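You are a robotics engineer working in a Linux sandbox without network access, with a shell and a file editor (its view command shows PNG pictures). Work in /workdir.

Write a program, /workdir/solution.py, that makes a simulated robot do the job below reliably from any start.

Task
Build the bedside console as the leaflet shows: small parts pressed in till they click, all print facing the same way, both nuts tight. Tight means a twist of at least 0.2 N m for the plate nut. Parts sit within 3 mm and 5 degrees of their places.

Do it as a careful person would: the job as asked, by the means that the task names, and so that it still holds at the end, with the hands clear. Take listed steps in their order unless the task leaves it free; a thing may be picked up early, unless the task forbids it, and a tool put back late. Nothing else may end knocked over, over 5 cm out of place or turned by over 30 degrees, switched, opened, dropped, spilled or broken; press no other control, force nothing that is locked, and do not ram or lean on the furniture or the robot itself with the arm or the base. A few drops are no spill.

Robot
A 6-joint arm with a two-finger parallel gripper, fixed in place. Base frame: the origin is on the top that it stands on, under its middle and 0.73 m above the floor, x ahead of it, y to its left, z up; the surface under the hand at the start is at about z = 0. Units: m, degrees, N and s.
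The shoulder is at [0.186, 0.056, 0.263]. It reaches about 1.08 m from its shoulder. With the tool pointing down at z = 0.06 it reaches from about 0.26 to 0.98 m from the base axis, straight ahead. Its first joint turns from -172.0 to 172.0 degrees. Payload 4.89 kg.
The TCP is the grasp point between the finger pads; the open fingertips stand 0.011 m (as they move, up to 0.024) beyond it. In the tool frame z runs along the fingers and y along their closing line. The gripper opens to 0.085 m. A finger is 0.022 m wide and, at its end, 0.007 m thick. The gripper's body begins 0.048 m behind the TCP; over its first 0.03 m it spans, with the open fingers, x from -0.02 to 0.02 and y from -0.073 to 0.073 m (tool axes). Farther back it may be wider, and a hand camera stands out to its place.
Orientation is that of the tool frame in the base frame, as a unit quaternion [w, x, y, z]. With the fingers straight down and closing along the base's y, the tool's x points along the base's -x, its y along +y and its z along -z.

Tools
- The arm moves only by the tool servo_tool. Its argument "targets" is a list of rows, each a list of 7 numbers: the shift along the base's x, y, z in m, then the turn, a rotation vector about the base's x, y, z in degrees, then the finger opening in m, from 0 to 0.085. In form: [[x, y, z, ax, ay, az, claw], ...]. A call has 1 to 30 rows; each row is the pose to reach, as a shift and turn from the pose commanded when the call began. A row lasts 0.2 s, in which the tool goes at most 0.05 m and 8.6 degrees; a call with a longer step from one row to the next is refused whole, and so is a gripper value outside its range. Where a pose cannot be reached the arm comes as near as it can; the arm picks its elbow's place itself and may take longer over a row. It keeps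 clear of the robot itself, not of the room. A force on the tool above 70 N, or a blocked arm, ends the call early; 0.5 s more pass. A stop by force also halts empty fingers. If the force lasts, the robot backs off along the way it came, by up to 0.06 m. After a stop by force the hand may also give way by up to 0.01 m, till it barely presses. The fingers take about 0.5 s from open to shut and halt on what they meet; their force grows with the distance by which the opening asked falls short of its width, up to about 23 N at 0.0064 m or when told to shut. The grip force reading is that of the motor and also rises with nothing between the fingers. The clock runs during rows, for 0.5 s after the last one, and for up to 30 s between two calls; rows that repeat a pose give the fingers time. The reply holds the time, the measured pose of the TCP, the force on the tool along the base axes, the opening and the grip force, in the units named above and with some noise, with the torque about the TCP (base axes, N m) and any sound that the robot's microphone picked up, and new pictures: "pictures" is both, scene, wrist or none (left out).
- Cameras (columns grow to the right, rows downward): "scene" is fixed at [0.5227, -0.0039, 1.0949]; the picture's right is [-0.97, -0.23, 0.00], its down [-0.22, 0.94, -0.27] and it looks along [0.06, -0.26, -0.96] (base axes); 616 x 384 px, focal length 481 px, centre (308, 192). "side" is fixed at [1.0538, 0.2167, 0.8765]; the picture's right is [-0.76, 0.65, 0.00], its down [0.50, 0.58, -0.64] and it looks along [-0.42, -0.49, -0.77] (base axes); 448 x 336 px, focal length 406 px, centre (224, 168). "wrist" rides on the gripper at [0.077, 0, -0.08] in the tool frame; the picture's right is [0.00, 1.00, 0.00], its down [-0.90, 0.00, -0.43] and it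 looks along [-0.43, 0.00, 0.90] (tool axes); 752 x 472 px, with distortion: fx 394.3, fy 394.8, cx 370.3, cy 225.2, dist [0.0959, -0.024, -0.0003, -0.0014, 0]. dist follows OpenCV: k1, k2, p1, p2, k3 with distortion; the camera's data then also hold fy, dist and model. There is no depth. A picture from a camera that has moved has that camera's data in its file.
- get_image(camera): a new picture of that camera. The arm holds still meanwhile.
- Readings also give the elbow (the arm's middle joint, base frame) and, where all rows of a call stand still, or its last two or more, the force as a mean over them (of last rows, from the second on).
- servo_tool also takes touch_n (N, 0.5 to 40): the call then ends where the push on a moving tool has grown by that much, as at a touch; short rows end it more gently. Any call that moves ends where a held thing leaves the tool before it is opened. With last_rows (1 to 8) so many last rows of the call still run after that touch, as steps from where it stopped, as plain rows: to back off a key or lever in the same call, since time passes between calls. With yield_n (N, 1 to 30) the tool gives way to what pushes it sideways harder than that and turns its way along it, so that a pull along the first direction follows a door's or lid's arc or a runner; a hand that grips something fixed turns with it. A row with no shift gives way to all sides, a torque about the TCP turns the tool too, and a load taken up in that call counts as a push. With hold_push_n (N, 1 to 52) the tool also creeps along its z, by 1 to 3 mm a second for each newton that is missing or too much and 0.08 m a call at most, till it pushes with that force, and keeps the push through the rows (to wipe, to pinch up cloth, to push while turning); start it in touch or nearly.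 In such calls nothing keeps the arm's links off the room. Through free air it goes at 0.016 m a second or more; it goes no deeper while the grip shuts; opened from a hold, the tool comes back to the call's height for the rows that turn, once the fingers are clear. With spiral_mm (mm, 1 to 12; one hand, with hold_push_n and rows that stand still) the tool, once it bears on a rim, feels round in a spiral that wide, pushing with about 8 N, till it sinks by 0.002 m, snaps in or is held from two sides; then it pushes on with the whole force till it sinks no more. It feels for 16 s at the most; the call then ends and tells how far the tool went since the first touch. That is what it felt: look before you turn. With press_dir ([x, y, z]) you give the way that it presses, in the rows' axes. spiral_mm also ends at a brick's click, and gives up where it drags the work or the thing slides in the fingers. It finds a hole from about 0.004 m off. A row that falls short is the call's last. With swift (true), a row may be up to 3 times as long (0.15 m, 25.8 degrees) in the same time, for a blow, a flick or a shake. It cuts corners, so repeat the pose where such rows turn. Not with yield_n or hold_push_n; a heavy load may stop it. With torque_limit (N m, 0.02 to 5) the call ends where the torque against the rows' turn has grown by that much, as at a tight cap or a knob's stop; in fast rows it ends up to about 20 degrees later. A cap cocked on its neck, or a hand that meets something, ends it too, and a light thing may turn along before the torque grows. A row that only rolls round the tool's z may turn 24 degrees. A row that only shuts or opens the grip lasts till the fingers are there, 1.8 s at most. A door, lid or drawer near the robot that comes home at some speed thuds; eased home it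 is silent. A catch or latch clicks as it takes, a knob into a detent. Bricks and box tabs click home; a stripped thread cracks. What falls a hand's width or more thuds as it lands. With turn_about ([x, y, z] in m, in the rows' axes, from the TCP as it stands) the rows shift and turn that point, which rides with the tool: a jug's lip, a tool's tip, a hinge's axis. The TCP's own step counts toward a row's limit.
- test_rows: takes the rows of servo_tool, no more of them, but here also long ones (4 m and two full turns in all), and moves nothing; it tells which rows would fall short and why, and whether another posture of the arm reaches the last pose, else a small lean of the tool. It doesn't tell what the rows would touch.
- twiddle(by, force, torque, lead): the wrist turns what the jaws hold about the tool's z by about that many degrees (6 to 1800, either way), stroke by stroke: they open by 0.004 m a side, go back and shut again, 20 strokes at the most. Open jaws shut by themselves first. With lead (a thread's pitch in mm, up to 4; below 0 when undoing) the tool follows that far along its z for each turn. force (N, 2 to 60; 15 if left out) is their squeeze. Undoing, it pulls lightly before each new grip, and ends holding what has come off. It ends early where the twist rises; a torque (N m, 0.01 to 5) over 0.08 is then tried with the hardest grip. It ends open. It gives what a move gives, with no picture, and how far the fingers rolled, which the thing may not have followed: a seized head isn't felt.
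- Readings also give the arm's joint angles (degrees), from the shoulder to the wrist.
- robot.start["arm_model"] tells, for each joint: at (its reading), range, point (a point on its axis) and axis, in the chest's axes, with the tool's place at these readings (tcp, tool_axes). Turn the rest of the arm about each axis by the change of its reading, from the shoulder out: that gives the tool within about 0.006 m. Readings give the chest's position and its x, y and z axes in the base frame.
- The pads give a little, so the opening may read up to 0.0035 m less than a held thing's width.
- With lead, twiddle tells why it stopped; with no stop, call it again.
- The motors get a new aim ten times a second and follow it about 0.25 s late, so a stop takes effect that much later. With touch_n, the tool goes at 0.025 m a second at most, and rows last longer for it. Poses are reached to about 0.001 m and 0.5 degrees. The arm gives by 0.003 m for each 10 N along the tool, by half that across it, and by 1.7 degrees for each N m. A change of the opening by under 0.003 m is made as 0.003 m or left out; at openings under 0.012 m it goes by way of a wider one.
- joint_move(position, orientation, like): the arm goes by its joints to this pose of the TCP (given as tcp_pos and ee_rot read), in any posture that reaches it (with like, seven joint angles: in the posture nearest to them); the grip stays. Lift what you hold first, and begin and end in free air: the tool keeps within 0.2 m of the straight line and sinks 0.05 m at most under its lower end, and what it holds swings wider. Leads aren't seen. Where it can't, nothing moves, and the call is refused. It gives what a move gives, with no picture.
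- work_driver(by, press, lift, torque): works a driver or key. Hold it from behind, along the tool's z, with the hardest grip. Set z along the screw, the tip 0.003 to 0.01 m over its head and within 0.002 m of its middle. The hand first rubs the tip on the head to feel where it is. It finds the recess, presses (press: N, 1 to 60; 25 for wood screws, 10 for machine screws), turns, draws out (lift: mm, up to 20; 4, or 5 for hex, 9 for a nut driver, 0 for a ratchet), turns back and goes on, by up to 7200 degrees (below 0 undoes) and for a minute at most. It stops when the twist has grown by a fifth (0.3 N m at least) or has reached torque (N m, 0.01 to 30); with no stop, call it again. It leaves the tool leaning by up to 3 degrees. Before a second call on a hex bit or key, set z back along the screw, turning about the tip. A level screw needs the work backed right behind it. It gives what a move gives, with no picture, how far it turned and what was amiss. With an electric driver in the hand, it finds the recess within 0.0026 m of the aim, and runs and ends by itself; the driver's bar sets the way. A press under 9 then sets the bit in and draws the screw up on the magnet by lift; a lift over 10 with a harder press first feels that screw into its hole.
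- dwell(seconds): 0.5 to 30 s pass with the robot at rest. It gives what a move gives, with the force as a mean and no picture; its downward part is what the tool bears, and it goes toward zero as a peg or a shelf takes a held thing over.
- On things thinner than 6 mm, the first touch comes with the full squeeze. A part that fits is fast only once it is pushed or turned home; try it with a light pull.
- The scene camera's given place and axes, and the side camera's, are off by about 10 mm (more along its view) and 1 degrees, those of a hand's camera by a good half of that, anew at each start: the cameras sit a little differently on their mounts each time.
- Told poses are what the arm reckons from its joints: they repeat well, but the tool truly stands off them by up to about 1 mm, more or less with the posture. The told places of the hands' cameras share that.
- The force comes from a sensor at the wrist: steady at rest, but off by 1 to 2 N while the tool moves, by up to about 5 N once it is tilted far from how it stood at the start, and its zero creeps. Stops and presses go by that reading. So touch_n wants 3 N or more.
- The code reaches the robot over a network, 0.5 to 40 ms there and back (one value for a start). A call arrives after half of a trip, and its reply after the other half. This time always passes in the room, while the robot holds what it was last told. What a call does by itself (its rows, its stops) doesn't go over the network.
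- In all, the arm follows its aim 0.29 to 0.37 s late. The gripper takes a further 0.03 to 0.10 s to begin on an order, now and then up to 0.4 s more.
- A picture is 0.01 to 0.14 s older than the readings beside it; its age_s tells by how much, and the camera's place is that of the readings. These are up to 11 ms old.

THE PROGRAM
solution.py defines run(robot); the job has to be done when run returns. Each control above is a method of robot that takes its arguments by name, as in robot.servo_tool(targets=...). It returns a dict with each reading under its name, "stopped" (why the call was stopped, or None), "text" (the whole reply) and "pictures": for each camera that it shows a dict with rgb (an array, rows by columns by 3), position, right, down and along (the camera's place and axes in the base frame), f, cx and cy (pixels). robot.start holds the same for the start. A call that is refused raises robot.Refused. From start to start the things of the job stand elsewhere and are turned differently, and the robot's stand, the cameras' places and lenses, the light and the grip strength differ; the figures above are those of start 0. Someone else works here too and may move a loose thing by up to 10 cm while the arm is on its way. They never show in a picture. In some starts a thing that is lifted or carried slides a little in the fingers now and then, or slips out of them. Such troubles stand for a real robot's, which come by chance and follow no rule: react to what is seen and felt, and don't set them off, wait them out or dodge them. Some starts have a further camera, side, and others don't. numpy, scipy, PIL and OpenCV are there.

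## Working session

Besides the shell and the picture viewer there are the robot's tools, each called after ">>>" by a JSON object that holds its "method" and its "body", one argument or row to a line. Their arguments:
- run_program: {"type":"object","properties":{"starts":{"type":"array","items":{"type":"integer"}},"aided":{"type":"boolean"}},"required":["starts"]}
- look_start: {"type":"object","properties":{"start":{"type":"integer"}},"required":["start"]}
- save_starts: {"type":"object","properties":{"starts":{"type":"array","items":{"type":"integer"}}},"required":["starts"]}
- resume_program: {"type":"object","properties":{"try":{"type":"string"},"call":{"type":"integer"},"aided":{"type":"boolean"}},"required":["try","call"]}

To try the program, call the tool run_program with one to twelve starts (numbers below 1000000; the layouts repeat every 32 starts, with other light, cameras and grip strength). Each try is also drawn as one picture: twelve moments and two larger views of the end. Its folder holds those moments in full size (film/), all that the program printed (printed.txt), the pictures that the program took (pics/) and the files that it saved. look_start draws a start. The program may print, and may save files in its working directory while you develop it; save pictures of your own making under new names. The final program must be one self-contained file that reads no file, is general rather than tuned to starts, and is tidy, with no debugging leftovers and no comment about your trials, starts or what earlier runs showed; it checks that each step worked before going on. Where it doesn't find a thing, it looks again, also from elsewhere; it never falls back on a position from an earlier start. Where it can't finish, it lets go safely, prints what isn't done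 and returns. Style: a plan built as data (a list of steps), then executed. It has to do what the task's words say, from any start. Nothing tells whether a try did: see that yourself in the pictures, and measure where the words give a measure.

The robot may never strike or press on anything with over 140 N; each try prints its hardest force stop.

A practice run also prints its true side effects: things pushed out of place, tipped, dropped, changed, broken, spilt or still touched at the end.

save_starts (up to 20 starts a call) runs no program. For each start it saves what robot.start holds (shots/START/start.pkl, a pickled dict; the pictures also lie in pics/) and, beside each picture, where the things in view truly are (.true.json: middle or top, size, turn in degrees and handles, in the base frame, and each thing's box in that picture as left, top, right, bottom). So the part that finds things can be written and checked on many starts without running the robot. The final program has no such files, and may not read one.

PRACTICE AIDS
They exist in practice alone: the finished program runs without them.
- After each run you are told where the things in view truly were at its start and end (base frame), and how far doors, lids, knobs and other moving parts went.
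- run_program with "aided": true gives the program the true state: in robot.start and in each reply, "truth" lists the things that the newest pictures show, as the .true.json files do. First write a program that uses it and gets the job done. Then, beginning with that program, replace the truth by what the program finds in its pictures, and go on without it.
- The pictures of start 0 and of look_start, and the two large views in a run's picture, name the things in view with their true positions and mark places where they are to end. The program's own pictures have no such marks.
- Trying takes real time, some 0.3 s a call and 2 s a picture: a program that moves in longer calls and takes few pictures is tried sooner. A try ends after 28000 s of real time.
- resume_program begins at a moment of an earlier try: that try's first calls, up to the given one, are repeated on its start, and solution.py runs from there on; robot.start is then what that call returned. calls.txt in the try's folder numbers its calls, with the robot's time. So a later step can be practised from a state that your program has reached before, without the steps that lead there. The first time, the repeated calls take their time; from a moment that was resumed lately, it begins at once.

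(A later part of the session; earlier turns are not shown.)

```bash
cd /workdir; ls; ls src tmp | head -120; wc -l src/*.py; cat build.py mkres.py
```

```text
body.py
build.py
dev.py
fitgeo.py
lib0.py
lib1.py
mkres.py
montage.py
pics
runs
shots
solution.py
src
start0
tmp
v0.py
src:
a_head.py
b_kit.py
c_camera.py
d_arm.py
e_find.py
f_bench.py
g_work.py
h_mount.py
i_plan.py

tmp:
S384601.pkl
brief.py
brief2.py
cal0.pkl
cal_008_0.pkl
cal_008_11.pkl
cal_008_15.pkl
cal_008_2.pkl
cal_008_6.pkl
cal_008_8.pkl
chposes.pkl
e1.py
e2.py
e3.py
e4.py
ed.py
finals.txt
geo.pkl
m1.png
m2.png
o1.txt
o2.txt
rows026.pkl
rows031.pkl
rows037.pkl
rowsb026.pkl
rowsb031.pkl
rowsb037.pkl
s384601.pkl
src_v1
src_v2
src_v3
stuck.pkl
t1.py
t10.py
t11.py
t12.py
t13.py
t14.py
t15.py
t16.py
t17.py
t18.py
t19.py
t2.py
t20.py
t21.py
t22.py
t23.py
t24.py
t25.py
t26.py
t27.py
t28.py
t29.py
t3.py
t30.py
t31.py
t32.py
t33.py
t34.py
t35.py
t36.py
t37.py
t38.py
t39.py
t4.py
t40.py
t41.py
t42.py
t43.py
t44.py
t45.py
t46.py
t47.py
t48.py
t49.py
t5.py
t50.py
t51.py
t52.py
t53.py
t54.py
t55.py
t56.py
t57.py
t58.py
t59.py
t6.py
t6b.py
t7.py
t8.py
t9.py
x_dev.py
x_diag.py
x_drops.py
x_e.py
x_nut.py
x_nut2.py
x_probe.py
x_pull.py
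x_shift.py
x_state.py
x_survey.py
x_topple.py
x_try1.py
x_try2.py
   133 src/a_head.py
   226 src/b_kit.py
   244 src/c_camera.py
   247 src/d_arm.py
   357 src/e_find.py
   306 src/f_bench.py
   384 src/g_work.py
   215 src/h_mount.py
    52 src/i_plan.py
  2164 total
import sys,glob
parts=[open(f).read() for f in sorted(glob.glob('/workdir/src/[a-y]_*.py'))]
extra=[open(f).read() for f in sys.argv[1:]]
open('/workdir/solution.py','w').write(''.join(parts)+''.join('\n\n'+e for e in extra))
"""mkres.py RUN CALL -> tmp/x_state.py ; no args: fresh start"""
import sys,pickle,base64
if len(sys.argv)<3: open('/workdir/tmp/x_state.py','w').write('RESUME=None\n'); sys.exit()
D=pickle.load(open(f'/workdir/runs/{sys.argv[1]}/out.pkl','rb')); n=int(sys.argv[2])
S=D.get('check',{}).get(n) or {k:D[k] for k in ('chassis','mount','leaflet','white','parts')}
print('checkpoint' if n in D.get('check',{}) else 'final state', [k for k in D.get('check',{}) if k!='seeks'])
open('/workdir/tmp/x_state.py','w').write('RESUME=(%d,pickle.loads(base64.b64decode(%r)))\n'%(n,base64.b64encode(pickle.dumps(S))))
```

```bash
cd /workdir; cat src/a_head.py src/b_kit.py src/i_plan.py
```

```text
"""Builds the bedside console: small parts, surround, face plate, dimmer cap and nuts.

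The hand camera is calibrated on the chassis, the loose parts are found by fitting edge
models to its pictures, and the steps of PLAN are then carried out and checked one by one.
Poses are 4x4 matrices in metres; the kit's drawings are in millimetres.
"""
import contextlib
import functools
import itertools
from dataclasses import dataclass, field

import cv2
import numpy as np
from scipy.spatial.transform import Rotation

MM = 1e-3


class Failure(Exception):
    """The job cannot go on; the text says why."""


class Trouble(Failure):
    """Something did not work out, but may be tried again."""


# ---------------------------------------------------------------- poses

def frame(x=0.0, y=0.0, z=0.0, yaw=0.0):
    """A shift, and a turn about the vertical in degrees."""
    c, s = np.cos(np.radians(yaw)), np.sin(np.radians(yaw))
    return np.array([[c, -s, 0, x], [s, c, 0, y], [0, 0, 1, z], [0, 0, 0, 1.0]])


def twist(six):
    """The pose of a shift and a rotation vector in radians."""
    pose = np.eye(4)
    pose[:3, :3] = cv2.Rodrigues(np.array(six[3:], float))[0]
    pose[:3, 3] = six[:3]
    return pose


def pitched(degrees):
    return twist([0, 0, 0, 0, np.radians(degrees), 0])


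def rolled(degrees):
    return twist([0, 0, 0, np.radians(degrees), 0, 0])


def inverse(pose):
    result = np.eye(4)
    result[:3, :3] = pose[:3, :3].T
    result[:3, 3] = -pose[:3, :3].T @ pose[:3, 3]
    return result


def apply(pose, points):
    return np.asarray(points) @ pose[:3, :3].T + pose[:3, 3]


def raised(pose, height):
    return frame(z=height) @ pose


def turn_between(a, b):
    """The rotation vector in degrees, about the base axes, that takes pose a to pose b."""
    return np.degrees(cv2.Rodrigues(b[:3, :3] @ a[:3, :3].T)[0].ravel())


def distance(a, b):
    return np.linalg.norm(a[:3, 3] - b[:3, 3])


def yaw_of(pose):
    return np.degrees(np.arctan2(pose[1, 0], pose[0, 0]))


def tilt_of(pose):
    """How far the pose's z axis is from pointing up, in degrees."""
    return np.degrees(np.arccos(np.clip(pose[2, 2], -1, 1)))


def wrap(degrees):
    return (degrees + 180) % 360 - 180


def unit(vectors):
    return vectors / (np.linalg.norm(vectors, axis=-1, keepdims=True) + 1e-12)


def box(x0, x1, y0, y1, z0, z1):
    """A box given in millimetres, as its pose and half sizes."""
    low, high = np.array([x0, y0, z0]) * MM, np.array([x1, y1, z1]) * MM
    return frame(*(low + high) / 2), (high - low) / 2


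def post(x, y, radius, z0, z1):
    """Boxes that make up an upright round post, given in millimetres."""
    piece = box(-radius, radius, -0.42 * radius, 0.42 * radius, z0, z1)
    return [placed(frame(x * MM, y * MM, yaw=turn), [piece])[0] for turn in (0, 45, 90, 135)]


def placed(pose, boxes):
    return [(pose @ own, half) for own, half in boxes]


def in_boxes(boxes, points):
    """The points in each box's own axes, by box, axis and point, and the boxes' half sizes."""
    poses = np.array([pose for pose, _ in boxes])
    halves = np.array([half for _, half in boxes])
    return poses[:, :3, :3].transpose(0, 2, 1) @ (points.T - poses[:, :3, 3:]), halves[..., None]


def clearance(balls, boxes):
    """The least gap between balls (rows of x, y, z, radius) and boxes."""
    if not boxes:
        return np.inf
    local, half = in_boxes(boxes, balls[:, :3])
    out = np.abs(local) - half
    gaps = np.linalg.norm(np.maximum(out, 0), axis=1) + np.minimum(out.max(1), 0)
    return (gaps - balls[:, 3]).min()


def hidden(points, eye, boxes):
    """Which points have a box between them and the eye."""
    if not boxes or not len(points):
        return np.zeros(len(points), bool)
    start, half = in_boxes(boxes, points + 2.5 * MM * unit(eye - points))
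    ray = in_boxes(boxes, eye[None])[0] - start + 1e-12
    first, second = (-half - start) / ray, (half - start) / ray
    enter, leave = np.minimum(first, second).max(1), np.maximum(first, second).min(1)
    return ((enter < leave) & (leave > 0) & (enter < 1)).any(0)
# ---------------------------------------------------------------- the kit

# An edge model has a row for each sample: its place, the edge's direction, the normals of the
# two faces that meet there, the way to its brighter side if known, and whether it shows only
# as an outline.
PLACE, ALONG, FACE_A, FACE_B, BRIGHT, OUTLINE = (
    slice(0, 3), slice(3, 6), slice(6, 9), slice(9, 12), slice(12, 15), 15)
NORMAL, COLOUR = slice(3, 6), slice(6, 9)   # the same for a colour sample, after its place
UP = np.array([0.0, 0.0, 1.0])


def edge(start, end, face_a, face_b, step, bright=(0, 0, 0), outline=False):
    length = np.linalg.norm(end - start)
    count = max(1, int(length / step))
    return [np.r_[(start + (end - start) * (k + 1) / (count + 1)) * MM, (end - start) / length,
                  face_a, face_b, bright, outline] for k in range(count)]


def oblong(width, depth, z, x=0.0, y=0.0):
    return np.array([[x + u * width / 2, y + v * depth / 2, z]
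                     for u, v in ((-1, -1), (1, -1), (1, 1), (-1, 1))])


def circle(diameter, z, step=15):
    angles = np.radians(np.arange(0, 360, step))
    return np.c_[diameter / 2 * np.cos(angles), diameter / 2 * np.sin(angles), np.full(len(angles), z)]


def loft(rings, step=3.0):
    """The edges of a solid through these rings, from the lowest up."""
    count = len(rings[0])
    sides = [unit(np.cross(np.roll(low, -1, 0) - low, high - low))
             for low, high in zip(rings, rings[1:])]
    faces = [np.tile(-UP, (count, 1))] + sides + [np.tile(UP, (count, 1))]
    rows = []
    for level, ring in enumerate(rings):
        for k in range(count):
            rows += edge(ring[k - 1], ring[k], faces[level][k - 1], faces[level + 1][k - 1], step)
            if level < len(sides) and rings[level + 1][k, 2] - ring[k, 2] > step:
                rows += edge(ring[k], rings[level + 1][k], sides[level][k - 1], sides[level][k],
                             step, outline=count > 4)
    return rows


def rim(ring, step, facing=0, bright=0):
    """A level ring of edges. It shows where its outer (facing 1) or inner (-1) wall does, or
    from anywhere above (0), and is brighter outside (bright 1) or inside (-1)."""
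    rows = []
    for start, end in zip(np.roll(ring, 1, 0), ring):
        out = unit(np.cross(end - start, UP))
        face = unit(facing * out - 0.08 * UP) if facing else UP
        rows += edge(start, end, face, face, step, bright * out)
    return rows


def edges_at(pose, edges):
    """An edge model brought to a pose."""
    turned = edges[:, :OUTLINE].reshape(-1, 5, 3) @ pose[:3, :3].T
    turned[:, 0] += pose[:3, 3]
    return np.c_[turned.reshape(-1, OUTLINE), edges[:, OUTLINE]]


def walls(width, depth, thickness, z0, z1, x=0.0, y=0.0):
    """Four boxes round an opening."""
    x0, x1, y0, y1 = x - width / 2, x + width / 2, y - depth / 2, y + depth / 2
    return [box(x0 - thickness, x1 + thickness, y0 - thickness, y0, z0, z1),
            box(x0 - thickness, x1 + thickness, y1, y1 + thickness, z0, z1),
            box(x0 - thickness, x0, y0, y1, z0, z1), box(x1, x1 + thickness, y0, y1, z0, z1)]


def spots(ring, normal, colour):
    """Colour samples on a level face, as rows of place, normal and colour."""
    middle = ring.mean(0)
    places = (ring + np.roll(ring, 1, 0)) / 2 if len(ring) == 4 else ring[len(ring) // 8::len(ring) // 4]
    return [np.r_[(0.6 * place + 0.4 * middle) * MM, normal, colour]
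            for place in (middle, *places, *ring[::len(ring) // 4])]


def solid(colour, *rings):
    """A piece of a part: its edges, its colour samples and its bounds."""
    low, high = max(zip(rings, rings[1:]), key=lambda pair: (pair[1] - pair[0])[:, 2].max())
    skin = spots(rings[0], -UP, colour) + spots(rings[-1], UP, colour)
    for k in range(0, len(low), 1 if len(low) == 4 else 2):
        normal = unit(np.cross(low[k] - low[k - 1], high[k] - low[k]))
        for u, v in itertools.product((0.25, 0.75) if len(low) == 4 else (0.5,), (0.3, 0.7)):
            level = (1 - v) * low + v * high
            skin.append(np.r_[(u * level[k] + (1 - u) * level[k - 1]) * MM, normal, colour])
    return loft(rings), skin, np.vstack(rings)


def mark(colour, ring, bright=0):
    """A flat piece on top of a part."""
    return rim(ring, 3, 0, bright), spots(ring, UP, colour), ring


def housing(colour, width, depth, top):
    """A block that is bevelled at both ends."""
    return solid(colour, oblong(width - 1.7, depth - 1.7, 0), oblong(width, depth, 1.5),
                 oblong(width, depth, top - 1.5), oblong(width - 1.7, depth - 1.7, top))


def rails(colour, edges, ring):
    """The only piece of a large part: these edges, and colour samples along a ring on its top."""
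    return edges, [np.r_[row[PLACE], UP, colour] for row in rim(ring, 8)], ring


@dataclass(eq=False)
class Kind:
    """A kind of part. Its own axes: x as its print reads, z up from the middle of its foot.
    Colours are given with the room's as (1, 1, 1)."""
    name: str
    size: tuple             # width, depth and height in mm
    top: float              # height of its top face in mm
    grip: float             # height of the fingertips in mm
    colour: tuple           # as seen from straight above
    pieces: list            # later ones cover the earlier
    symmetry: int = 360     # turns by this many degrees change nothing; 0 for a round part
    label: tuple = None     # x, y, width and depth of some print, and the axis across its strokes
    boxes: list = None

    def __post_init__(self):
        width, depth, height = self.size
        self.large = width > 100
        self.edges = np.vstack([edges for edges, _, _ in self.pieces])
        self.skin = np.zeros((0, 9))
        for _, skin, bounds in self.pieces:
            places = self.skin[:, PLACE] / MM
            covered = ((places > bounds.min(0) - 1) & (places < bounds.max(0) + 1)).all(1)
            self.skin = np.vstack([self.skin[~covered], skin])
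        self.skin = self.skin[(self.skin[:, NORMAL] @ UP > -0.9) | (self.skin[:, PLACE] @ UP < MM)]
        self.boxes = self.boxes or [box(-width / 2, width / 2, -depth / 2, depth / 2, 0, height)]
        self.centre = np.array([0, 0, self.top / 2 * MM])
        self.hull = self.edges[:, PLACE]
        if self.large:
            self.core = self.boxes
        elif self.symmetry:
            self.core = [box(1 - width / 2, width / 2 - 1, 1 - depth / 2, depth / 2 - 1, 1, self.top - 1)]
        else:
            self.core = post(0, 0, width / 2 - 2, 1, self.top - 2)

    def rests(self):
        """The part lying flat over the origin: upright, on each of its sides, and upside down."""
        for turn in (np.eye(4), pitched(90), pitched(-90), rolled(90), rolled(-90), rolled(180)):
            x, y, _ = apply(turn, self.centre)
            yield frame(-x, -y, -apply(turn, self.hull)[:, 2].min()) @ turn


def switch(name, colour):
    rocker = oblong(17, 26, 32.3, 0, 3.6)
    return Kind(name, (22, 36, 38), 33, 12, 1.15 * np.array(colour) + 0.1,
                [housing(colour, 22, 36, 32.3), mark(PALE, oblong(19.4, 7, 32.5, 0, -13)),
                 solid(colour, rocker, rocker + np.outer([0.7, 0.7, 5.4, 5.4], UP))],
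                label=(0, -13.5, 13, 3.5, 0) if colour is PALE else None,
                boxes=[box(-11, 11, -18, 18, 0, 32.3), box(-8.5, 8.5, 0, 17, 32.3, 37.7)])


PALE, DARK, BRASS = (1.0, 1.04, 1.14), (0.17, 0.18, 0.2), (0.7, 0.58, 0.25)
TEAK, GILT = (0.77, 0.5, 0.25), (0.95, 0.9, 0.5)
DECK, RIM_TOP, STUD_TOP, STUD_X = 16.0, 24.3, 57.0, 126.5
SOCKETS = {  # x, y, width and depth on the chassis, and the colour of the socket's floor
    "clock module": (-83, 35, 60, 32, (60, 62, 70)),
    "charging module": (-32, 35, 22, 32, (170, 175, 175)),
    "block battery": (12, 35, 46, 26, (165, 150, 35)),
    "left relay": (56, 35, 19, 28, (165, 100, 45)),
    "right relay": (85, 35, 19, 28, (165, 100, 45)),
    "white switch": (-101, -33, 22, 36, (170, 175, 185)),
    "blue switch": (-65, -33, 22, 36, (35, 70, 160)),
    "red switch": (-29, -33, 22, 36, (150, 35, 40)),
    "green switch": (7, -33, 22, 36, (35, 125, 70)),
    "dimmer module": (54, -33, 36, 36, (170, 175, 175)),
    "fuse": (100, -33, 19, 9, (90, 45, 130)),
}
WINDOWS = [SOCKETS[name][:4] for name in SOCKETS if name.endswith(("module", "switch"))]

CHASSIS_EDGES = np.array(
    rim(oblong(298.3, 135, DECK), 12, -1, 1)
    + [row for x, y, w, d, _ in SOCKETS.values()
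       for row in rim(oblong(w + 6.6, d + 6.6, DECK, x, y), 6, 1, 1)
       + rim(oblong(w + 3.7, d + 3.7, RIM_TOP, x, y), 6, -1, 1)
       + rim(oblong(w + 1.3, d + 1.3, DECK, x, y), 6, -1, -1)])
SOCKET_WALLS = [wall for x, y, w, d, _ in SOCKETS.values()
                for wall in walls(w + 1.3, d + 1.3, 2.6, DECK, RIM_TOP, x, y)]
SOCKET_BLOCK = [box(-119, 116, -55, 55, DECK, RIM_TOP)]
CHASSIS_BOXES = [box(-150, 150, -68, 68, 0, DECK)] + [
    box(x - 4, x + 4, -4, 4, DECK, STUD_TOP) for x in (-STUD_X, STUD_X)]

FUSE = Kind("fuse", (19, 9, 23), 22.5, 10, (0.88, 0.56, 1.2),
            [solid((0.6, 0.6, 0.6), oblong(18.4, 8.6, 0), oblong(18.4, 8.6, 8)),
             solid((0.6, 0.33, 0.8), oblong(18.8, 9, 8), oblong(18.8, 9, 21.5), oblong(17.4, 7.6, 22.6))],
            180)
BATTERY = Kind("block battery", (46, 26, 18), 17.3, 10, (1.28, 1.09, 0.35),
               [housing((1.0, 0.85, 0.28), 46, 25.8, 17.3)], label=(-7.5, 0, 6, 12, 1))
RELAY = Kind("relay", (19, 28, 24), 23.5, 10, (1.2, 0.7, 0.28),
             [solid(DARK, oblong(17.2, 26.2, 0), oblong(18.8, 27.8, 1.5), oblong(18.8, 27.8, 5.4)),
              solid((0.9, 0.5, 0.18), oblong(17.6, 26.6, 5.4), oblong(17.4, 26.4, 23.3))], 180)
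CLOCK = Kind("clock module", (60, 32, 36), 35, 12, (0.65, 0.73, 0.72),
             [housing((0.22, 0.24, 0.27), 60, 32, 35.1),
              mark((0.65, 0.73, 0.7), oblong(50.8, 19.5, 35.4, 0, 2.5), -1)], label=(0, -12, 34, 3, 0))
CHARGER = Kind("charging module", (22, 32, 36), 35, 12, PALE,
               [housing(PALE, 22, 32, 35.2), mark(DARK, oblong(13, 5.5, 35.3, 0, 9), 1),
                mark(DARK, oblong(13, 5.5, 35.3), 1)], label=(0, 9, 8, 9, 1))
DIMMER = Kind("dimmer module", (36, 36, 44), 32.5, 12, (1.3, 1.35, 1.6),
              [housing(PALE, 36, 36, 32.5),
               solid((0.85, 0.85, 0.9), circle(5.8, 32.5, step=45), circle(5.6, 43.2, step=45))],
              90, boxes=[box(-18, 18, -18, 18, 0, 32.5), box(-3, 3, -3, 3, 32.5, 44)])
WHITE = switch("white switch", PALE)
BLUE = switch("blue switch", (0.28, 0.5, 1.1))
RED = switch("red switch", (0.9, 0.3, 0.33))
GREEN = switch("green switch", (0.3, 0.7, 0.45))
CAP = Kind("dimmer cap", (30, 30, 17), 16.5, 4, (1.15, 1.02, 0.6),
           [solid(DARK, circle(30, 0), circle(30, 14), circle(26.5, 16.5)),
            mark((1.05, 0.9, 0.5), circle(20.6, 16.8), -1)], 0)
NUT = Kind("plate nut", (27, 27, 20), 15, 3, (0.85, 0.73, 0.37),
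           [solid(BRASS, circle(26, 0), circle(26, 14)),
            solid(BRASS, circle(21, 14), circle(18.2, 17.5))], 0)
SURROUND = Kind("teak surround", (300, 136, 26), 25, 14, TEAK,
                [rails(TEAK, loft([oblong(300.3, 136.2, 0), oblong(300.3, 136.2, 25.3)], 10)
                       + rim(oblong(281.4, 117, 25.3), 10) + rim(oblong(281.4, 117, 0), 10, -1),
                       oblong(290.5, 126.5, 25.3))],
                180, boxes=walls(281, 117, 9.5, 0, 26))
PLATE = Kind("face plate", (300, 136, 24), 3, 8, GILT,
             [rails(GILT, rim(oblong(300, 136, 3), 10)
                    + [row for x, y, w, d in WINDOWS for z, facing in ((3, 1), (0, -1))
                       for row in rim(oblong(w + 2.4, d + 2.4, z, x, y), 5, facing)],
                    oblong(280, 120, 3))],
             boxes=[box(-150, 150, -68, 68, 0, 3), box(-44, 44, -2, 6, 3, 24)])


# ---------------------------------------------------------------- the plan

@dataclass
class Step:
    action: callable
    kind: Kind
    x: float        # the seat on the chassis, in mm
    y: float
    z: float

    @property
    def seat(self):
        return frame(self.x * MM, self.y * MM, self.z * MM)


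def plug(kind, socket=None):
    return Step(Fitter.press_in, kind, *SOCKETS[socket or kind.name][:2], DECK)


PLAN = [
    plug(FUSE), plug(BATTERY),
    plug(RELAY, "left relay"), plug(RELAY, "right relay"),
    plug(CLOCK), plug(CHARGER),
    plug(WHITE), plug(BLUE),
    plug(RED), plug(GREEN),
    plug(DIMMER),
    Step(Fitter.lay_on, SURROUND, 0, 0, DECK),
    Step(Fitter.lay_on, PLATE, 0, 0, 42),
    Step(Fitter.press_in, CAP, *SOCKETS["dimmer module"][:2], 51),
    Step(Fitter.screw_on, NUT, -STUD_X, 0, 45),
    Step(Fitter.screw_on, NUT, STUD_X, 0, 45),
]


def run(robot):
    arm = Arm(robot)
    bench = Bench(arm, [step.kind for step in PLAN])
    fitter = Fitter(arm, bench)
    try:
        bench.survey(bench.calibrate())
        fitter.carry_out(PLAN)
    except Exception as failure:    # whatever has gone wrong, the hand still has to let go
        print(f"Stopped: {failure}")
    for _ in range(3):
        with contextlib.suppress(Trouble):
            fitter.recover()
            fitter.withdraw()
            break
    missing = [part.kind.name for part in bench.parts if not part.mounted]
    print("Not done: " + ", ".join(missing) if missing else "The console is built.")
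```

```bash
cd /workdir; cat src/h_mount.py
```

```text
# ---------------------------------------------------------------- mounting

PITCH = 1.25 * MM       # of the studs' thread
STROKE = 300            # degrees that the wrist turns a nut in one go
NUT_GRIP = 9.4 * MM     # fingertips over the plate: above the switches, below the nut's dome
TIGHT, SAFELY_TIGHT = 0.23, 0.3     # N m
MOST_ATTEMPTS = 20      # for each part


class Fitter(Hand):
    """Mounts the held part; a final pose is given in the chassis's axes."""

    def misfit(self, text):
        """A trouble after which the console has to be measured again."""
        self.bench.console_lost = True
        return Trouble(text)

    def height_over(self, goal):
        return self.held_pose()[2, 3] - goal[2, 3]

    def line_up(self, final, height):
        """Carries the held part over its seat, unless it is fast there already; gives its final
        pose in the room."""
        goal = self.bench.chassis @ final
        if self.is_fast():
            if not alike(self.held.kind, raised(goal, self.height_over(goal)), self.held_pose()):
                raise self.misfit("it is stuck")
            return goal
        self.carry(raised(goal, height))
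        self.bench.track_console(placed(self.held_pose(), self.held.kind.boxes))
        if self.bench.console_lost:
            raise Trouble("the console is not where it was")
        goal = self.bench.chassis @ final
        self.arm.settle(raised(goal, height) @ self.grip.pose)
        return goal

    def sink(self, goal, height, force):
        """Lowers the held part to a height over its final pose, or till it touches."""
        if self.height_over(goal) > height:
            self.feel(raised(goal, height) @ self.grip.pose, force)

    def check_seat(self, part):
        """Looks whether a part lies where it is meant to."""
        if not self.bench.lies_at(part, part.pose):
            part.lose(part.pose)
            raise self.misfit(f"the {part.kind.name} does not lie on its seat")

    def leave_mounted(self, goal, look):
        """Lets go of the held part on its seat, and looks how it lies if that is asked for."""
        part = self.held
        self.release(goal)
        if look:
            self.check_seat(part)
        part.mounted = True

    def press_in(self, final):
        """Presses the held part home till it clicks."""
        goal = self.line_up(final, 0.045)
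        self.sink(goal, 0.01, 4)
        for force in (28, 36):
            self.arm.push(force, spiral_mm=3)
            if self.is_empty():
                raise Trouble("it slipped out of the fingers")
            if "snap" in self.arm.sounds:
                return self.leave_mounted(goal, look=False)
        if not self.is_fast():
            raise self.misfit("it did not click")
        self.arm.push(36)
        return self.leave_mounted(goal, look=True)

    def lay_on(self, final):
        """Lowers the held part over what stands on the chassis."""
        goal = self.line_up(final, (STUD_TOP + 12) * MM - final[2, 3])
        self.sink(goal, -0.004, 5)
        for stuck_at in (1.2 * MM, 4 * MM):
            if self.height_over(goal) > stuck_at:
                self.arm.push(8, spiral_mm=2)
        if self.height_over(goal) > 4 * MM:
            raise self.misfit("it does not go down on its seat")
        self.leave_mounted(goal, look=True)

    def roll(self, goal, degrees, pace, **options):
        """Goes to a pose close by while the tool rolls by so much about its own axis."""
        start, unrolled = self.arm.aim, goal @ frame(yaw=-degrees)
        shares = np.linspace(0, 1, int(abs(degrees) / pace) + 3)[1:]
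        return self.arm.send([between(start, unrolled, share) @ frame(yaw=share * degrees)
                              for share in shares], **options)

    def wrist(self):
        return self.arm.reply["joint angles"][-1]

    def wind_back(self, goal, height, back):
        """Turns the wrist back by so many degrees, with the TCP at a height over a stud."""
        arm = self.arm
        start = tool_pose((*goal[:2, 3], height), heading(arm.pose))
        if distance(arm.aim, start) > 4 * MM:
            arm.go(start, 0.01)
        start = start @ frame(yaw=-back)
        stopped = self.roll(start, -back, 22)
        if stopped:
            raise Trouble(stopped)
        arm.settle(start, 0.6 * MM, 3)

    def turn_nut(self, descent=0.0):
        """Turns the held nut through the rest of a stroke; tells whether it has come to bear."""
        stroke = STROKE / 2 - self.wrist()
        return self.roll(self.arm.aim @ frame(z=descent, yaw=stroke), stroke, 11, torque_limit=0.08)

    def start_thread(self, goal):
        """Sets the held nut on its stud and gives it the first stroke."""
        self.wind_back(goal, self.arm.aim[2, 3], self.wrist() + STROKE / 2)
        self.sink(goal @ frame(yaw=yaw_of(self.held_pose()) - yaw_of(goal)), 0.011, 4)
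        self.arm.push(8, spiral_mm=3)
        self.turn_nut(PITCH * STROKE / 360)
        if self.is_empty():
            raise Trouble("it slipped out of the fingers")

    def feel_plate(self, goal):
        """Touches the plate with the open fingers, between a nut's neighbours; gives its height."""
        arm = self.arm
        arm.set_fingers(self.grip.width + 0.009)
        back = (yaw_of(self.bench.chassis) + 95 - heading(arm.pose)) % 180
        self.wind_back(goal, goal[2, 3] + 0.013 + finger_length(arm.width),
                       back if self.wrist() - back > -160 else back - 180)
        touched = arm.feel(raised(arm.aim, -0.018), 3)
        level = arm.pose[2, 3] - finger_length(arm.width)
        if not touched or abs(level - goal[2, 3]) > 4 * MM:
            raise self.misfit("the plate was not felt beside it")
        return level

    def grip_again(self, goal, level):
        """Takes a new grip on a nut for a whole stroke, lower down if the fingers only find its
        dome; gives the torque reading at no load."""
        arm = self.arm
        for lower in (0, 0.8 * MM, 1.6 * MM):
            if not arm.opening:
                arm.set_fingers(self.grip.width + 0.009)
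            self.wind_back(goal, level + NUT_GRIP - lower + finger_length(self.grip.width),
                           self.wrist() + STROKE / 2)
            zero = arm.torque[2]
            arm.set_fingers(0)
            if abs(arm.width - self.grip.width) < 0.002:
                return zero
            if self.is_empty():
                break
        self.let_go()
        raise self.misfit("it is not on its stud")

    def tighten(self, zero):
        """Turns a seated nut on in small steps, in the end with the fingers slipping over its
        facets; gives the most torque that it has taken."""
        most = 0.0
        for _ in range(24):
            self.roll(self.arm.aim @ frame(yaw=4), 4, 7)
            most = max(most, self.arm.torque[2] - zero)
            if most > SAFELY_TIGHT or self.arm.width < self.grip.width - 0.002:
                break
        return most

    def screw_on(self, final):
        """Sets the held nut on its stud, runs it down and tightens it."""
        goal = self.line_up(final, 0.028)
        if self.height_over(goal) > 0.02:
            self.start_thread(goal)
        level, bears = self.feel_plate(goal), False
        for _ in range(13):
            zero = self.grip_again(goal, level)
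            if bears and self.tighten(zero) > TIGHT:
                return self.leave_mounted(goal, look=True)
            bears = self.turn_nut()
        raise self.misfit("it does not get tight")

    def attempt(self, step, part, again):
        """Mounts a part, or else takes a step toward that."""
        bench, kind = self.bench, part.kind
        bench.console_lost |= kind is PLATE     # it cannot be watched from behind the held plate
        if bench.lost() or bench.console_lost:
            bench.search()
        if part.pose is None:
            raise Trouble("it was not found")
        covers_console = kind.large and bench.is_on_console(kind, part.pose)
        if bench.console_lost:
            if not (covers_console and self.move_aside(part)):
                raise Trouble("the console was not found again")
            return
        if again and kind.large and not covers_console:
            for beneath in bench.parts:
                if beneath.mounted and beneath.kind.large:
                    self.check_seat(beneath)
        seat = bench.chassis @ step.seat
        if covers_console and alike(kind, part.pose, seat) and bench.lies_at(part, seat):
            part.pose, part.mounted = seat, True
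            return
        final = self.take(part, seat)
        if final is not None:
            step.action(self, inverse(bench.chassis) @ final)

    def carry_out(self, plan):
        """Works on the first step that is not done, starting over whenever something goes wrong."""
        attempts, troubled = dict.fromkeys(self.bench.parts, 0), False
        while undone := [(step, part) for step, part in zip(plan, self.bench.parts) if not part.mounted]:
            step, part = undone[0]
            attempts[part] += 1
            if attempts[part] > MOST_ATTEMPTS:
                raise Failure(f"the {part.kind.name} could not be mounted")
            try:
                if troubled:
                    self.recover()
                troubled = False
                self.attempt(step, part, attempts[part] > 1)
            except Trouble as trouble:
                print(f"{part.kind.name}: {trouble}")
                troubled = True
```

```bash
cd /workdir; cat src/g_work.py
```

```text
# ---------------------------------------------------------------- grips

STEEPEST = 70       # the most that the tool leans, in degrees
UPRIGHT = np.eye(4)


@dataclass
class Grip:
    """A way to hold a part: the tool's pose in the part's axes, the width between the fingers,
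    and how much of that is lost as they shut and turn the part square."""
    pose: np.ndarray
    width: float
    cost: float = 0.0
    askew: float = 0.0

    def load(self, kind):
        """Balls round the held part, in the tool's axes."""
        return balls_in(placed(inverse(self.pose), kind.boxes))

    def slant(self, pose):
        """How far the tool leans when the part has this pose."""
        return 180 - tilt_of(pose @ self.pose)

    def suits(self, rest):
        """Whether the hand keeps off the table when the part lies on it so."""
        balls = balls_at(rest @ self.pose, hand_balls(round(self.width, 3)))
        return self.slant(rest) < STEEPEST and (balls[:, 2] - balls[:, 3]).min() > -1.5 * MM


def pinch(kind, x, y, turn, width, lean=0.0, cost=0.0, higher=0.0):
    """A grip from above at a place on a part, given in mm, with the tool turned and leaning."""
    slant = np.radians(abs(lean))
    tips = 5 + 11 * np.sin(slant) if lean else kind.grip + higher
    hold = max(tips, 0.65 * min(kind.size[2], 26))
    back = finger_length(width * MM) - (hold - tips) / np.cos(slant) * MM
    tool = tool_pose(np.array([x, y, hold]) * MM, turn, lean) @ frame(z=-back)
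    return Grip(tool, width * MM, cost)


def straight_grips(kind):
    """The grips with which a part can be mounted."""
    width, depth, _ = kind.size
    if kind is SURROUND:
        return [pinch(kind, x, y, turn, 9.5, cost=abs(x) / 20 + higher, higher=higher)
                for x in (0, -6, 6) for y in (-63.3, 63.3) for turn in (0, 180) for higher in (0, 5)]
    if kind is PLATE:
        return [pinch(kind, 0, 2, turn, 8) for turn in (0, 180)]
    if not kind.symmetry:
        return [pinch(kind, 0, 0, turn, width) for turn in range(0, 360, 20)]
    return [pinch(kind, 0, 0, turn, width if turn % 180 else depth, cost=0.3 * bool(turn % 180))
            for turn in (0, 90, 180, 270)]


def edge_grips(kind):
    """The grips with which a large part can be moved out of an awkward place."""
    if kind is SURROUND:
        places = ([(x, y, 0, 9.5) for x in (0, -60, 60, -110, 110) for y in (-63.3, 63.3)]
                  + [(x, 0, 90, 9.5) for x in (-145.3, 145.3)])
    else:
        places = [(x, 2, 0, 8) for x in (0, -18, 18, -34, 34)]
    return [pinch(kind, x, y, turn + half, across, lean, abs(x) / 100)
            for x, y, turn, across in places for half in (0, 180)
            for lean in (0, 15, -15, 30, -30, 45, -45)]


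def square_tools(kind, up):
    """The tool's orientations, as steep as can be, that close squarely on a small part."""
    if kind.symmetry:
        lines = list(np.eye(3))
    elif abs(up[2]) > 0.9:
        lines = [frame(yaw=turn)[:3, 0] for turn in range(0, 180, 20)]
    else:
        lines = [unit(np.cross(up, UP)), UP]
    for closing in lines + [-closing for closing in lines]:
        if abs(closing @ up) < 0.9:
            down, tool = unit((closing @ up) * closing - up), np.eye(4)
            tool[:3, :3] = np.c_[np.cross(closing, down), closing, down]
            yield tool


def body_grips(kind, pose):
    """The grips on a small part, whichever way it lies: at its middle or at the corner that is
    nearest to the hand, and square to its faces or askew."""
    up, body = pose[2, :3], np.array([*kind.size[:2], kind.top]) * MM
    outline = np.vstack([kind.hull, kind.size[2] * MM * UP]) - kind.centre
    skews = (0, 12, -12, 24, -24, 38, -38) if kind.symmetry or abs(up[2]) < 0.1 else (0,)
    grips = []
    for square, skew, lean in itertools.product(square_tools(kind, up), skews, range(-63, 64, 9)):
        leaning = square @ pitched(lean)
        tool = twist([0, 0, 0, *np.radians(skew) * up]) @ leaning
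        across = np.linalg.norm(square[:3, 1] * body)
        inset = 7 * MM + across / 2 * np.tan(np.radians(abs(skew)))
        corner = np.maximum(body / 2 - inset, 0) if kind.symmetry else 3 * MM * UP
        corner = corner * np.sign(np.round(-leaning[:3, 2], 1))
        for cost, shift, tips in ((0, 0, 5), (0.4, 0, 0), (0.6, corner, 5), (1.2, corner, 0)):
            spanned = max(across, 2 * np.abs((outline - shift) @ tool[:3, 1]).max())
            held = frame(*kind.centre + shift) @ tool @ frame(z=tips * MM - finger_length(across))
            grips.append(Grip(held, spanned, cost + abs(skew) / 12 + abs(square[2, 1]), spanned - across))
    return [grip for grip in grips if grip.slant(pose) < STEEPEST and grip.width < 0.075]


def next_grips(kind, rest):
    """The grips with which a part that lies so can be mounted, or else tipped toward upright."""
    if not tilt_of(rest):
        return straight_grips(kind)
    goals = [goal for goal in kind.rests() if round(tilt_of(rest) - tilt_of(goal)) == 90]
    return [grip for grip in body_grips(kind, rest) if grip.askew < MM and grip.suits(rest)
            and any(40 < grip.slant(goal) < 60 and grip.suits(goal) for goal in goals)]


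def turned_alike(a, b):
    """Whether two poses of the tool put the fingers in much the same way."""
    turn = inverse(a) @ b
    return tilt_of(turn) < 8 and abs(wrap(2 * yaw_of(turn))) < 70


def varied(ways, count):
    """The first few ways, passing over those that are much like several earlier ones."""
    chosen = []
    for way in ways:
        if len(chosen) < count and sum(turned_alike(way[1].pose, other[1].pose) for other in chosen) < 3:
            chosen.append(way)
    return chosen


# ---------------------------------------------------------------- taking and putting down

class Hand:
    """Takes parts, carries them and puts them down."""

    def __init__(self, arm, bench):
        self.arm, self.bench = arm, bench
        self.held = self.grip = None
        self.misses = []    # the tool's poses in grips that have failed

    def room_at(self, part, pose, grip, spare):
        """The least gap to other things while the hand comes to a part at a pose, open by
        `spare` more than its width, and shuts on it."""
        obstacles, tool = self.bench.obstacles(part), pose @ grip.pose
        opened, shut = (hand_balls(round(grip.width + more, 3)) for more in (spare, 0))
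        room = room_for(tool, opened, obstacles)
        if room > 0:
            way_in = [room_for(tool @ frame(z=-back), opened, obstacles) for back in (0.02, 0.045, 0.08)]
            room = min(room, room_for(tool, shut, obstacles), *way_in)
        return room

    def ways_to_take(self, part, pose, grips):
        """The grips that have room at a pose, each with its cost and its opening."""
        ways = []
        for grip in grips:
            for spare in (0.016, 0.01, 0.006):
                room = self.room_at(part, pose, grip, spare)
                if room > 0.002 or room < -0.01:
                    break
            if room > 0.0005:
                tool = pose @ grip.pose
                misses = sum(distance(tool, miss) < 0.02 and turned_alike(tool, miss)
                             for miss in self.misses)
                cost = (grip.cost + grip.slant(pose) / 40 + 60 * (0.016 - spare)
                        + 200 * max(0, 0.006 - room) + misses)
                ways.append((cost, grip, grip.width + spare))
        return sorted(ways, key=lambda way: way[0])

    def can_carry(self, part, grip, start, goal):
        balls = np.vstack([hand_balls(round(grip.width, 3)), grip.load(part.kind)])
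        return any(route(start @ grip.pose, goal @ frame(yaw=turn) @ grip.pose, balls,
                         self.bench.obstacles(part)) for turn in (0, 180)[:1 + (part.kind is SURROUND)])

    def ways_to_mount(self, part, pose, seat):
        """Grip, opening and final pose for each way from a pose to the seat, the best first."""
        kind, ways = part.kind, []
        if tilt_of(pose) > 3:
            return []
        for cost, grip, opening in self.ways_to_take(part, pose, straight_grips(kind)):
            tool = pose @ grip.pose
            if kind.large and not self.can_carry(part, grip, pose, raised(seat, 0.05)):
                continue
            for turn in range(0, 360, kind.symmetry or 45):
                final = seat @ frame(yaw=turn)
                room = self.room_at(part, raised(final, 0.008 * (kind is NUT)), grip, 0.004)
                if room > (-0.002 if kind is SURROUND else 0):
                    rolls = posture(tool)[1], posture(final @ grip.pose)[1]
                    ways.append((cost + 200 * max(0, 0.005 - room) + abs(rolls[1] - rolls[0]) / 600
                                 + max(0, max(map(abs, rolls)) - 155) / 20, grip, opening, final))
        return [way[1:] for way in sorted(ways, key=lambda way: way[0])]

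    def missed(self, part, tool, text):
        """A trouble after which the part has to be sought again and another grip is preferred."""
        self.misses.append(tool)
        part.lose(part.pose)
        return Trouble(text)

    def grasp(self, part, grip, opening):
        """Looks at a part from close by and grips it; False if there is no way there."""
        arm, planned = self.arm, part.pose
        tool = planned @ grip.pose
        if not self.bench.travel(tool @ frame(z=-0.08), beyond=[tool]):
            return False
        arm.set_fingers(max(opening, 0.06))
        self.bench.review(part)
        if self.bench.lost() or not alike(part.kind, part.pose, planned):
            raise Trouble("things are not where they were")
        tool, arm.opening = part.pose @ grip.pose, opening
        above = tool @ frame(z=-(max(part.kind.size[2], 30) + 4) * MM)
        arm.follow(line(arm.aim, above, 0.015) + [above])
        arm.settle(above, 0.8 * MM, 0.8)
        if arm.feel(tool, 6):
            raise self.missed(part, tool, "the fingers met something on their way down")
        arm.settle(tool, 0.8 * MM, 0.8)
        arm.set_fingers(0)
        if not -0.0036 - grip.askew < arm.width - grip.width < 0.002:
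            arm.set_fingers(opening)
            raise self.missed(part, tool, "the fingers did not close on it as they should")
        self.held, self.grip, arm.sounds = part, Grip(grip.pose, arm.width), ""
        return True

    def is_empty(self):
        return self.arm.width < 0.004 or self.arm.opening > 0

    def held_pose(self):
        return self.arm.pose @ inverse(self.grip.pose)

    def feel(self, goal, force):
        """Goes gently toward a goal with the held part; tells whether something was in the way."""
        touched = self.arm.feel(goal, force)
        if self.is_empty():
            raise Trouble("it slipped out of the fingers")
        return touched

    def is_fast(self):
        """Tries with two light pulls whether the held part is fast on the console."""
        start, pose, kind = self.arm.aim, self.held_pose(), self.held.kind
        if pose[2, 3] > STUD_TOP * MM or not self.bench.is_on_console(kind, pose):
            return False
        if not all(self.feel(raised(self.arm.aim, 0.014), 8 if kind.large else 5) for _ in range(2)):
            return False
        self.arm.send(line(self.arm.aim, start, 0.004))
        return True

    def carry(self, pose):
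        """Carries the held part to a pose."""
        kind = self.held.kind
        if not self.bench.travel(pose @ self.grip.pose, self.grip.load(kind), self.held,
                                 0.5 if kind.large else 0.85):
            raise Trouble("there is no way to carry it")

    def release(self, pose, spare=0.005):
        """Lets go of the held part, which stays at a pose, and draws the hand back."""
        self.held.pose, self.held = pose, None
        self.arm.set_fingers(self.grip.width + spare)
        self.withdraw()

    def withdraw(self):
        arm = self.arm
        arm.send(line(arm.aim, arm.aim @ frame(z=-0.03), 0.007))
        above = lifted(arm.aim, arm.aim[2, 3] + 0.04)
        if above is not None:
            arm.go(above)

    def let_go(self):
        """Lets go of the held part, which then has to be sought again."""
        part = self.held
        part.lose(self.held_pose())
        self.release(None, 0.008)

    def lower_and_leave(self, expected=None):
        """Lowers the held part till it touches and leaves it there, in an expected pose or not."""
        for _ in range(4):
            height = apply(self.held_pose(), self.held.kind.hull)[:, 2].min() - self.bench.chassis[2, 3]
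            if height < -0.002 or self.feel(raised(self.arm.aim, -min(height + 0.003, 0.1)), 4):
                break
        if expected is None:
            self.let_go()
        else:
            self.release(expected, 0.01)

    def set_down(self, pose, certain=False):
        """Carries the held part to a pose on the table and leaves it there."""
        self.carry(raised(pose, 0.022))
        self.lower_and_leave(pose if certain else None)

    def free_places(self, part, rest, near, keep_free):
        """Poses in which a part lies at ease on the table, the nearest to a pose first."""
        x, y = np.mgrid[-0.36:0.37:0.03, -0.3:0.13:0.03]
        spots = apply(self.bench.chassis, np.c_[x.ravel(), y.ravel(), 0 * x.ravel()])
        obstacles, body = self.bench.obstacles(part) + list(keep_free), balls_in(part.kind.boxes)
        turns = sorted(range(-180, 180, 30), key=abs)
        for spot in sorted(spots, key=lambda spot: np.linalg.norm(spot - near[:3, 3])):
            within_reach = 0.38 < bearing(frame(*spot))[1] < 0.8
            if within_reach and clearance(np.array([[*spot, 0.03]]), obstacles) > 0:
                for turn in turns:
                    place = frame(*spot, yaw_of(near) + turn) @ rest
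                    if clearance(balls_at(place, body), obstacles) > 0.028:
                        yield place

    def place_for(self, part, pose, grip, rest, keep_free=()):
        """A free place to which the hand can take a part from a pose to leave it lying so, and
        where there is room for the next grip; None if there is none."""
        grips = next_grips(part.kind, rest)
        places = (place for place in itertools.islice(self.free_places(part, rest, pose, keep_free), 400)
                  if self.room_at(part, raised(place, 0.003), grip, 0.01) > 0.002
                  and any(self.room_at(part, raised(place, 0.003), later, 0.01) > 0.003 for later in grips))
        return next((place for place in itertools.islice(places, 12)
                     if self.can_carry(part, grip, pose, raised(place, 0.022))), None)

    def move_aside(self, part, keep_free=()):
        """Puts a part on a free place of the table, upright if the hand can turn it so far."""
        kind, upright = part.kind, tilt_of(part.pose) < 3
        grips = (straight_grips(kind) + [grip for grip in edge_grips(kind) if not grip.cost]
                 if kind.large else body_grips(kind, part.pose))
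        ways = self.ways_to_take(part, part.pose, grips)
        for tilt in (0,) if kind.large or upright else (0, 90, 180):
            rests = [rest for rest in kind.rests() if round(tilt_of(rest)) == tilt]
            able = [(cost + grip.slant(rest) / 40 + max(grip.slant(rest) - 45, 0) / 10, grip, opening, rest)
                    for cost, grip, opening in ways for rest in rests if grip.suits(rest)]
            for _, grip, opening, rest in varied(sorted(able, key=lambda way: way[0]), 30):
                place = self.place_for(part, part.pose, grip, rest, keep_free)
                if place is not None and self.grasp(part, grip, opening):
                    self.set_down(place, upright and grip.askew < MM)
                    return True
        return False

    def clear_round(self, part):
        """Moves the nearest loose small part out of the way of another."""
        margin = 0.2 if part.kind.large else 0.11
        zone = [(pose, half + margin) for pose, half in placed(part.pose, part.kind.boxes)]
        gaps = {other: clearance(np.array([[*other.pose[:3, 3], 0]]), zone) for other in self.bench.parts
                if other.pose is not None and not (other is part or other.mounted or other.kind.large)}
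        return any(self.move_aside(other, zone) for other in sorted(gaps, key=gaps.get) if gaps[other] < 0)

    def slide(self, part, seat):
        """Slides a large part over the table to a place from which it can be mounted."""
        obstacles, body = self.bench.obstacles(part), balls_in(part.kind.boxes)
        ways = self.ways_to_take(part, part.pose, edge_grips(part.kind))[:12]

        def is_free(pose):
            return ((np.abs(apply(inverse(self.bench.chassis), pose[:3, 3])[:2]) < (0.38, 0.28)).all()
                    and all(clearance(balls_at(raised(pose, z), body), obstacles) > 0.005
                            for z in (0, 0.07)))

        for length, direction, turn in itertools.product(np.arange(0.03, 0.25, 0.02), range(0, 360, 10),
                                                         (0, 15, -15)):
            place = frame(*apply(frame(yaw=direction), [length, 0, 0])) @ part.pose @ frame(yaw=turn)
            if not (is_free(place) and self.ways_to_mount(part, place, seat)):
                continue
            for _, grip, opening in ways:
                balls = np.vstack([hand_balls(round(opening, 3)), grip.load(part.kind)])
                if (all(room_for(raised(pose, 0.004) @ grip.pose, balls, obstacles) > 0
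                        for pose in line(part.pose, place, 0.01, 2)) and self.grasp(part, grip, opening)):
                    self.arm.follow([pose @ grip.pose for pose in line(part.pose, place, 0.01, 2)])
                    self.lower_and_leave(place)
                    return True
        return False

    def take(self, part, seat):
        """Takes a part so that it can go on its seat and gives the pose in which it is to end;
        or, if it lies too awkwardly for that, puts it in a better place and gives None."""
        for grip, opening, final in self.ways_to_mount(part, part.pose, seat)[:12]:
            if (self.can_carry(part, grip, part.pose, raised(final, 0.04))
                    and self.grasp(part, grip, opening)):
                return final
        on_table = part.pose[2, 3] < 0.005 and tilt_of(part.pose) < 3
        if (part.kind.large and on_table and self.slide(part, seat) or self.move_aside(part)
                or self.clear_round(part)):
            return None
        part.lose(part.pose)
        raise Trouble("no grip reaches it")

    def recover(self):
        """Gets the hand empty and clear after something has gone wrong."""
        part = self.held
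        if part and not self.is_empty() and not self.is_fast():
            place = self.place_for(part, self.held_pose(), self.grip, UPRIGHT)
            with contextlib.suppress(Trouble):
                if place is not None and self.grip.suits(UPRIGHT):
                    self.carry(raised(place, 0.022))
            if not self.is_empty():
                self.lower_and_leave()
        if self.held:
            self.let_go()
        elif self.arm.aim[2, 3] < 0.1:
            self.withdraw()
```

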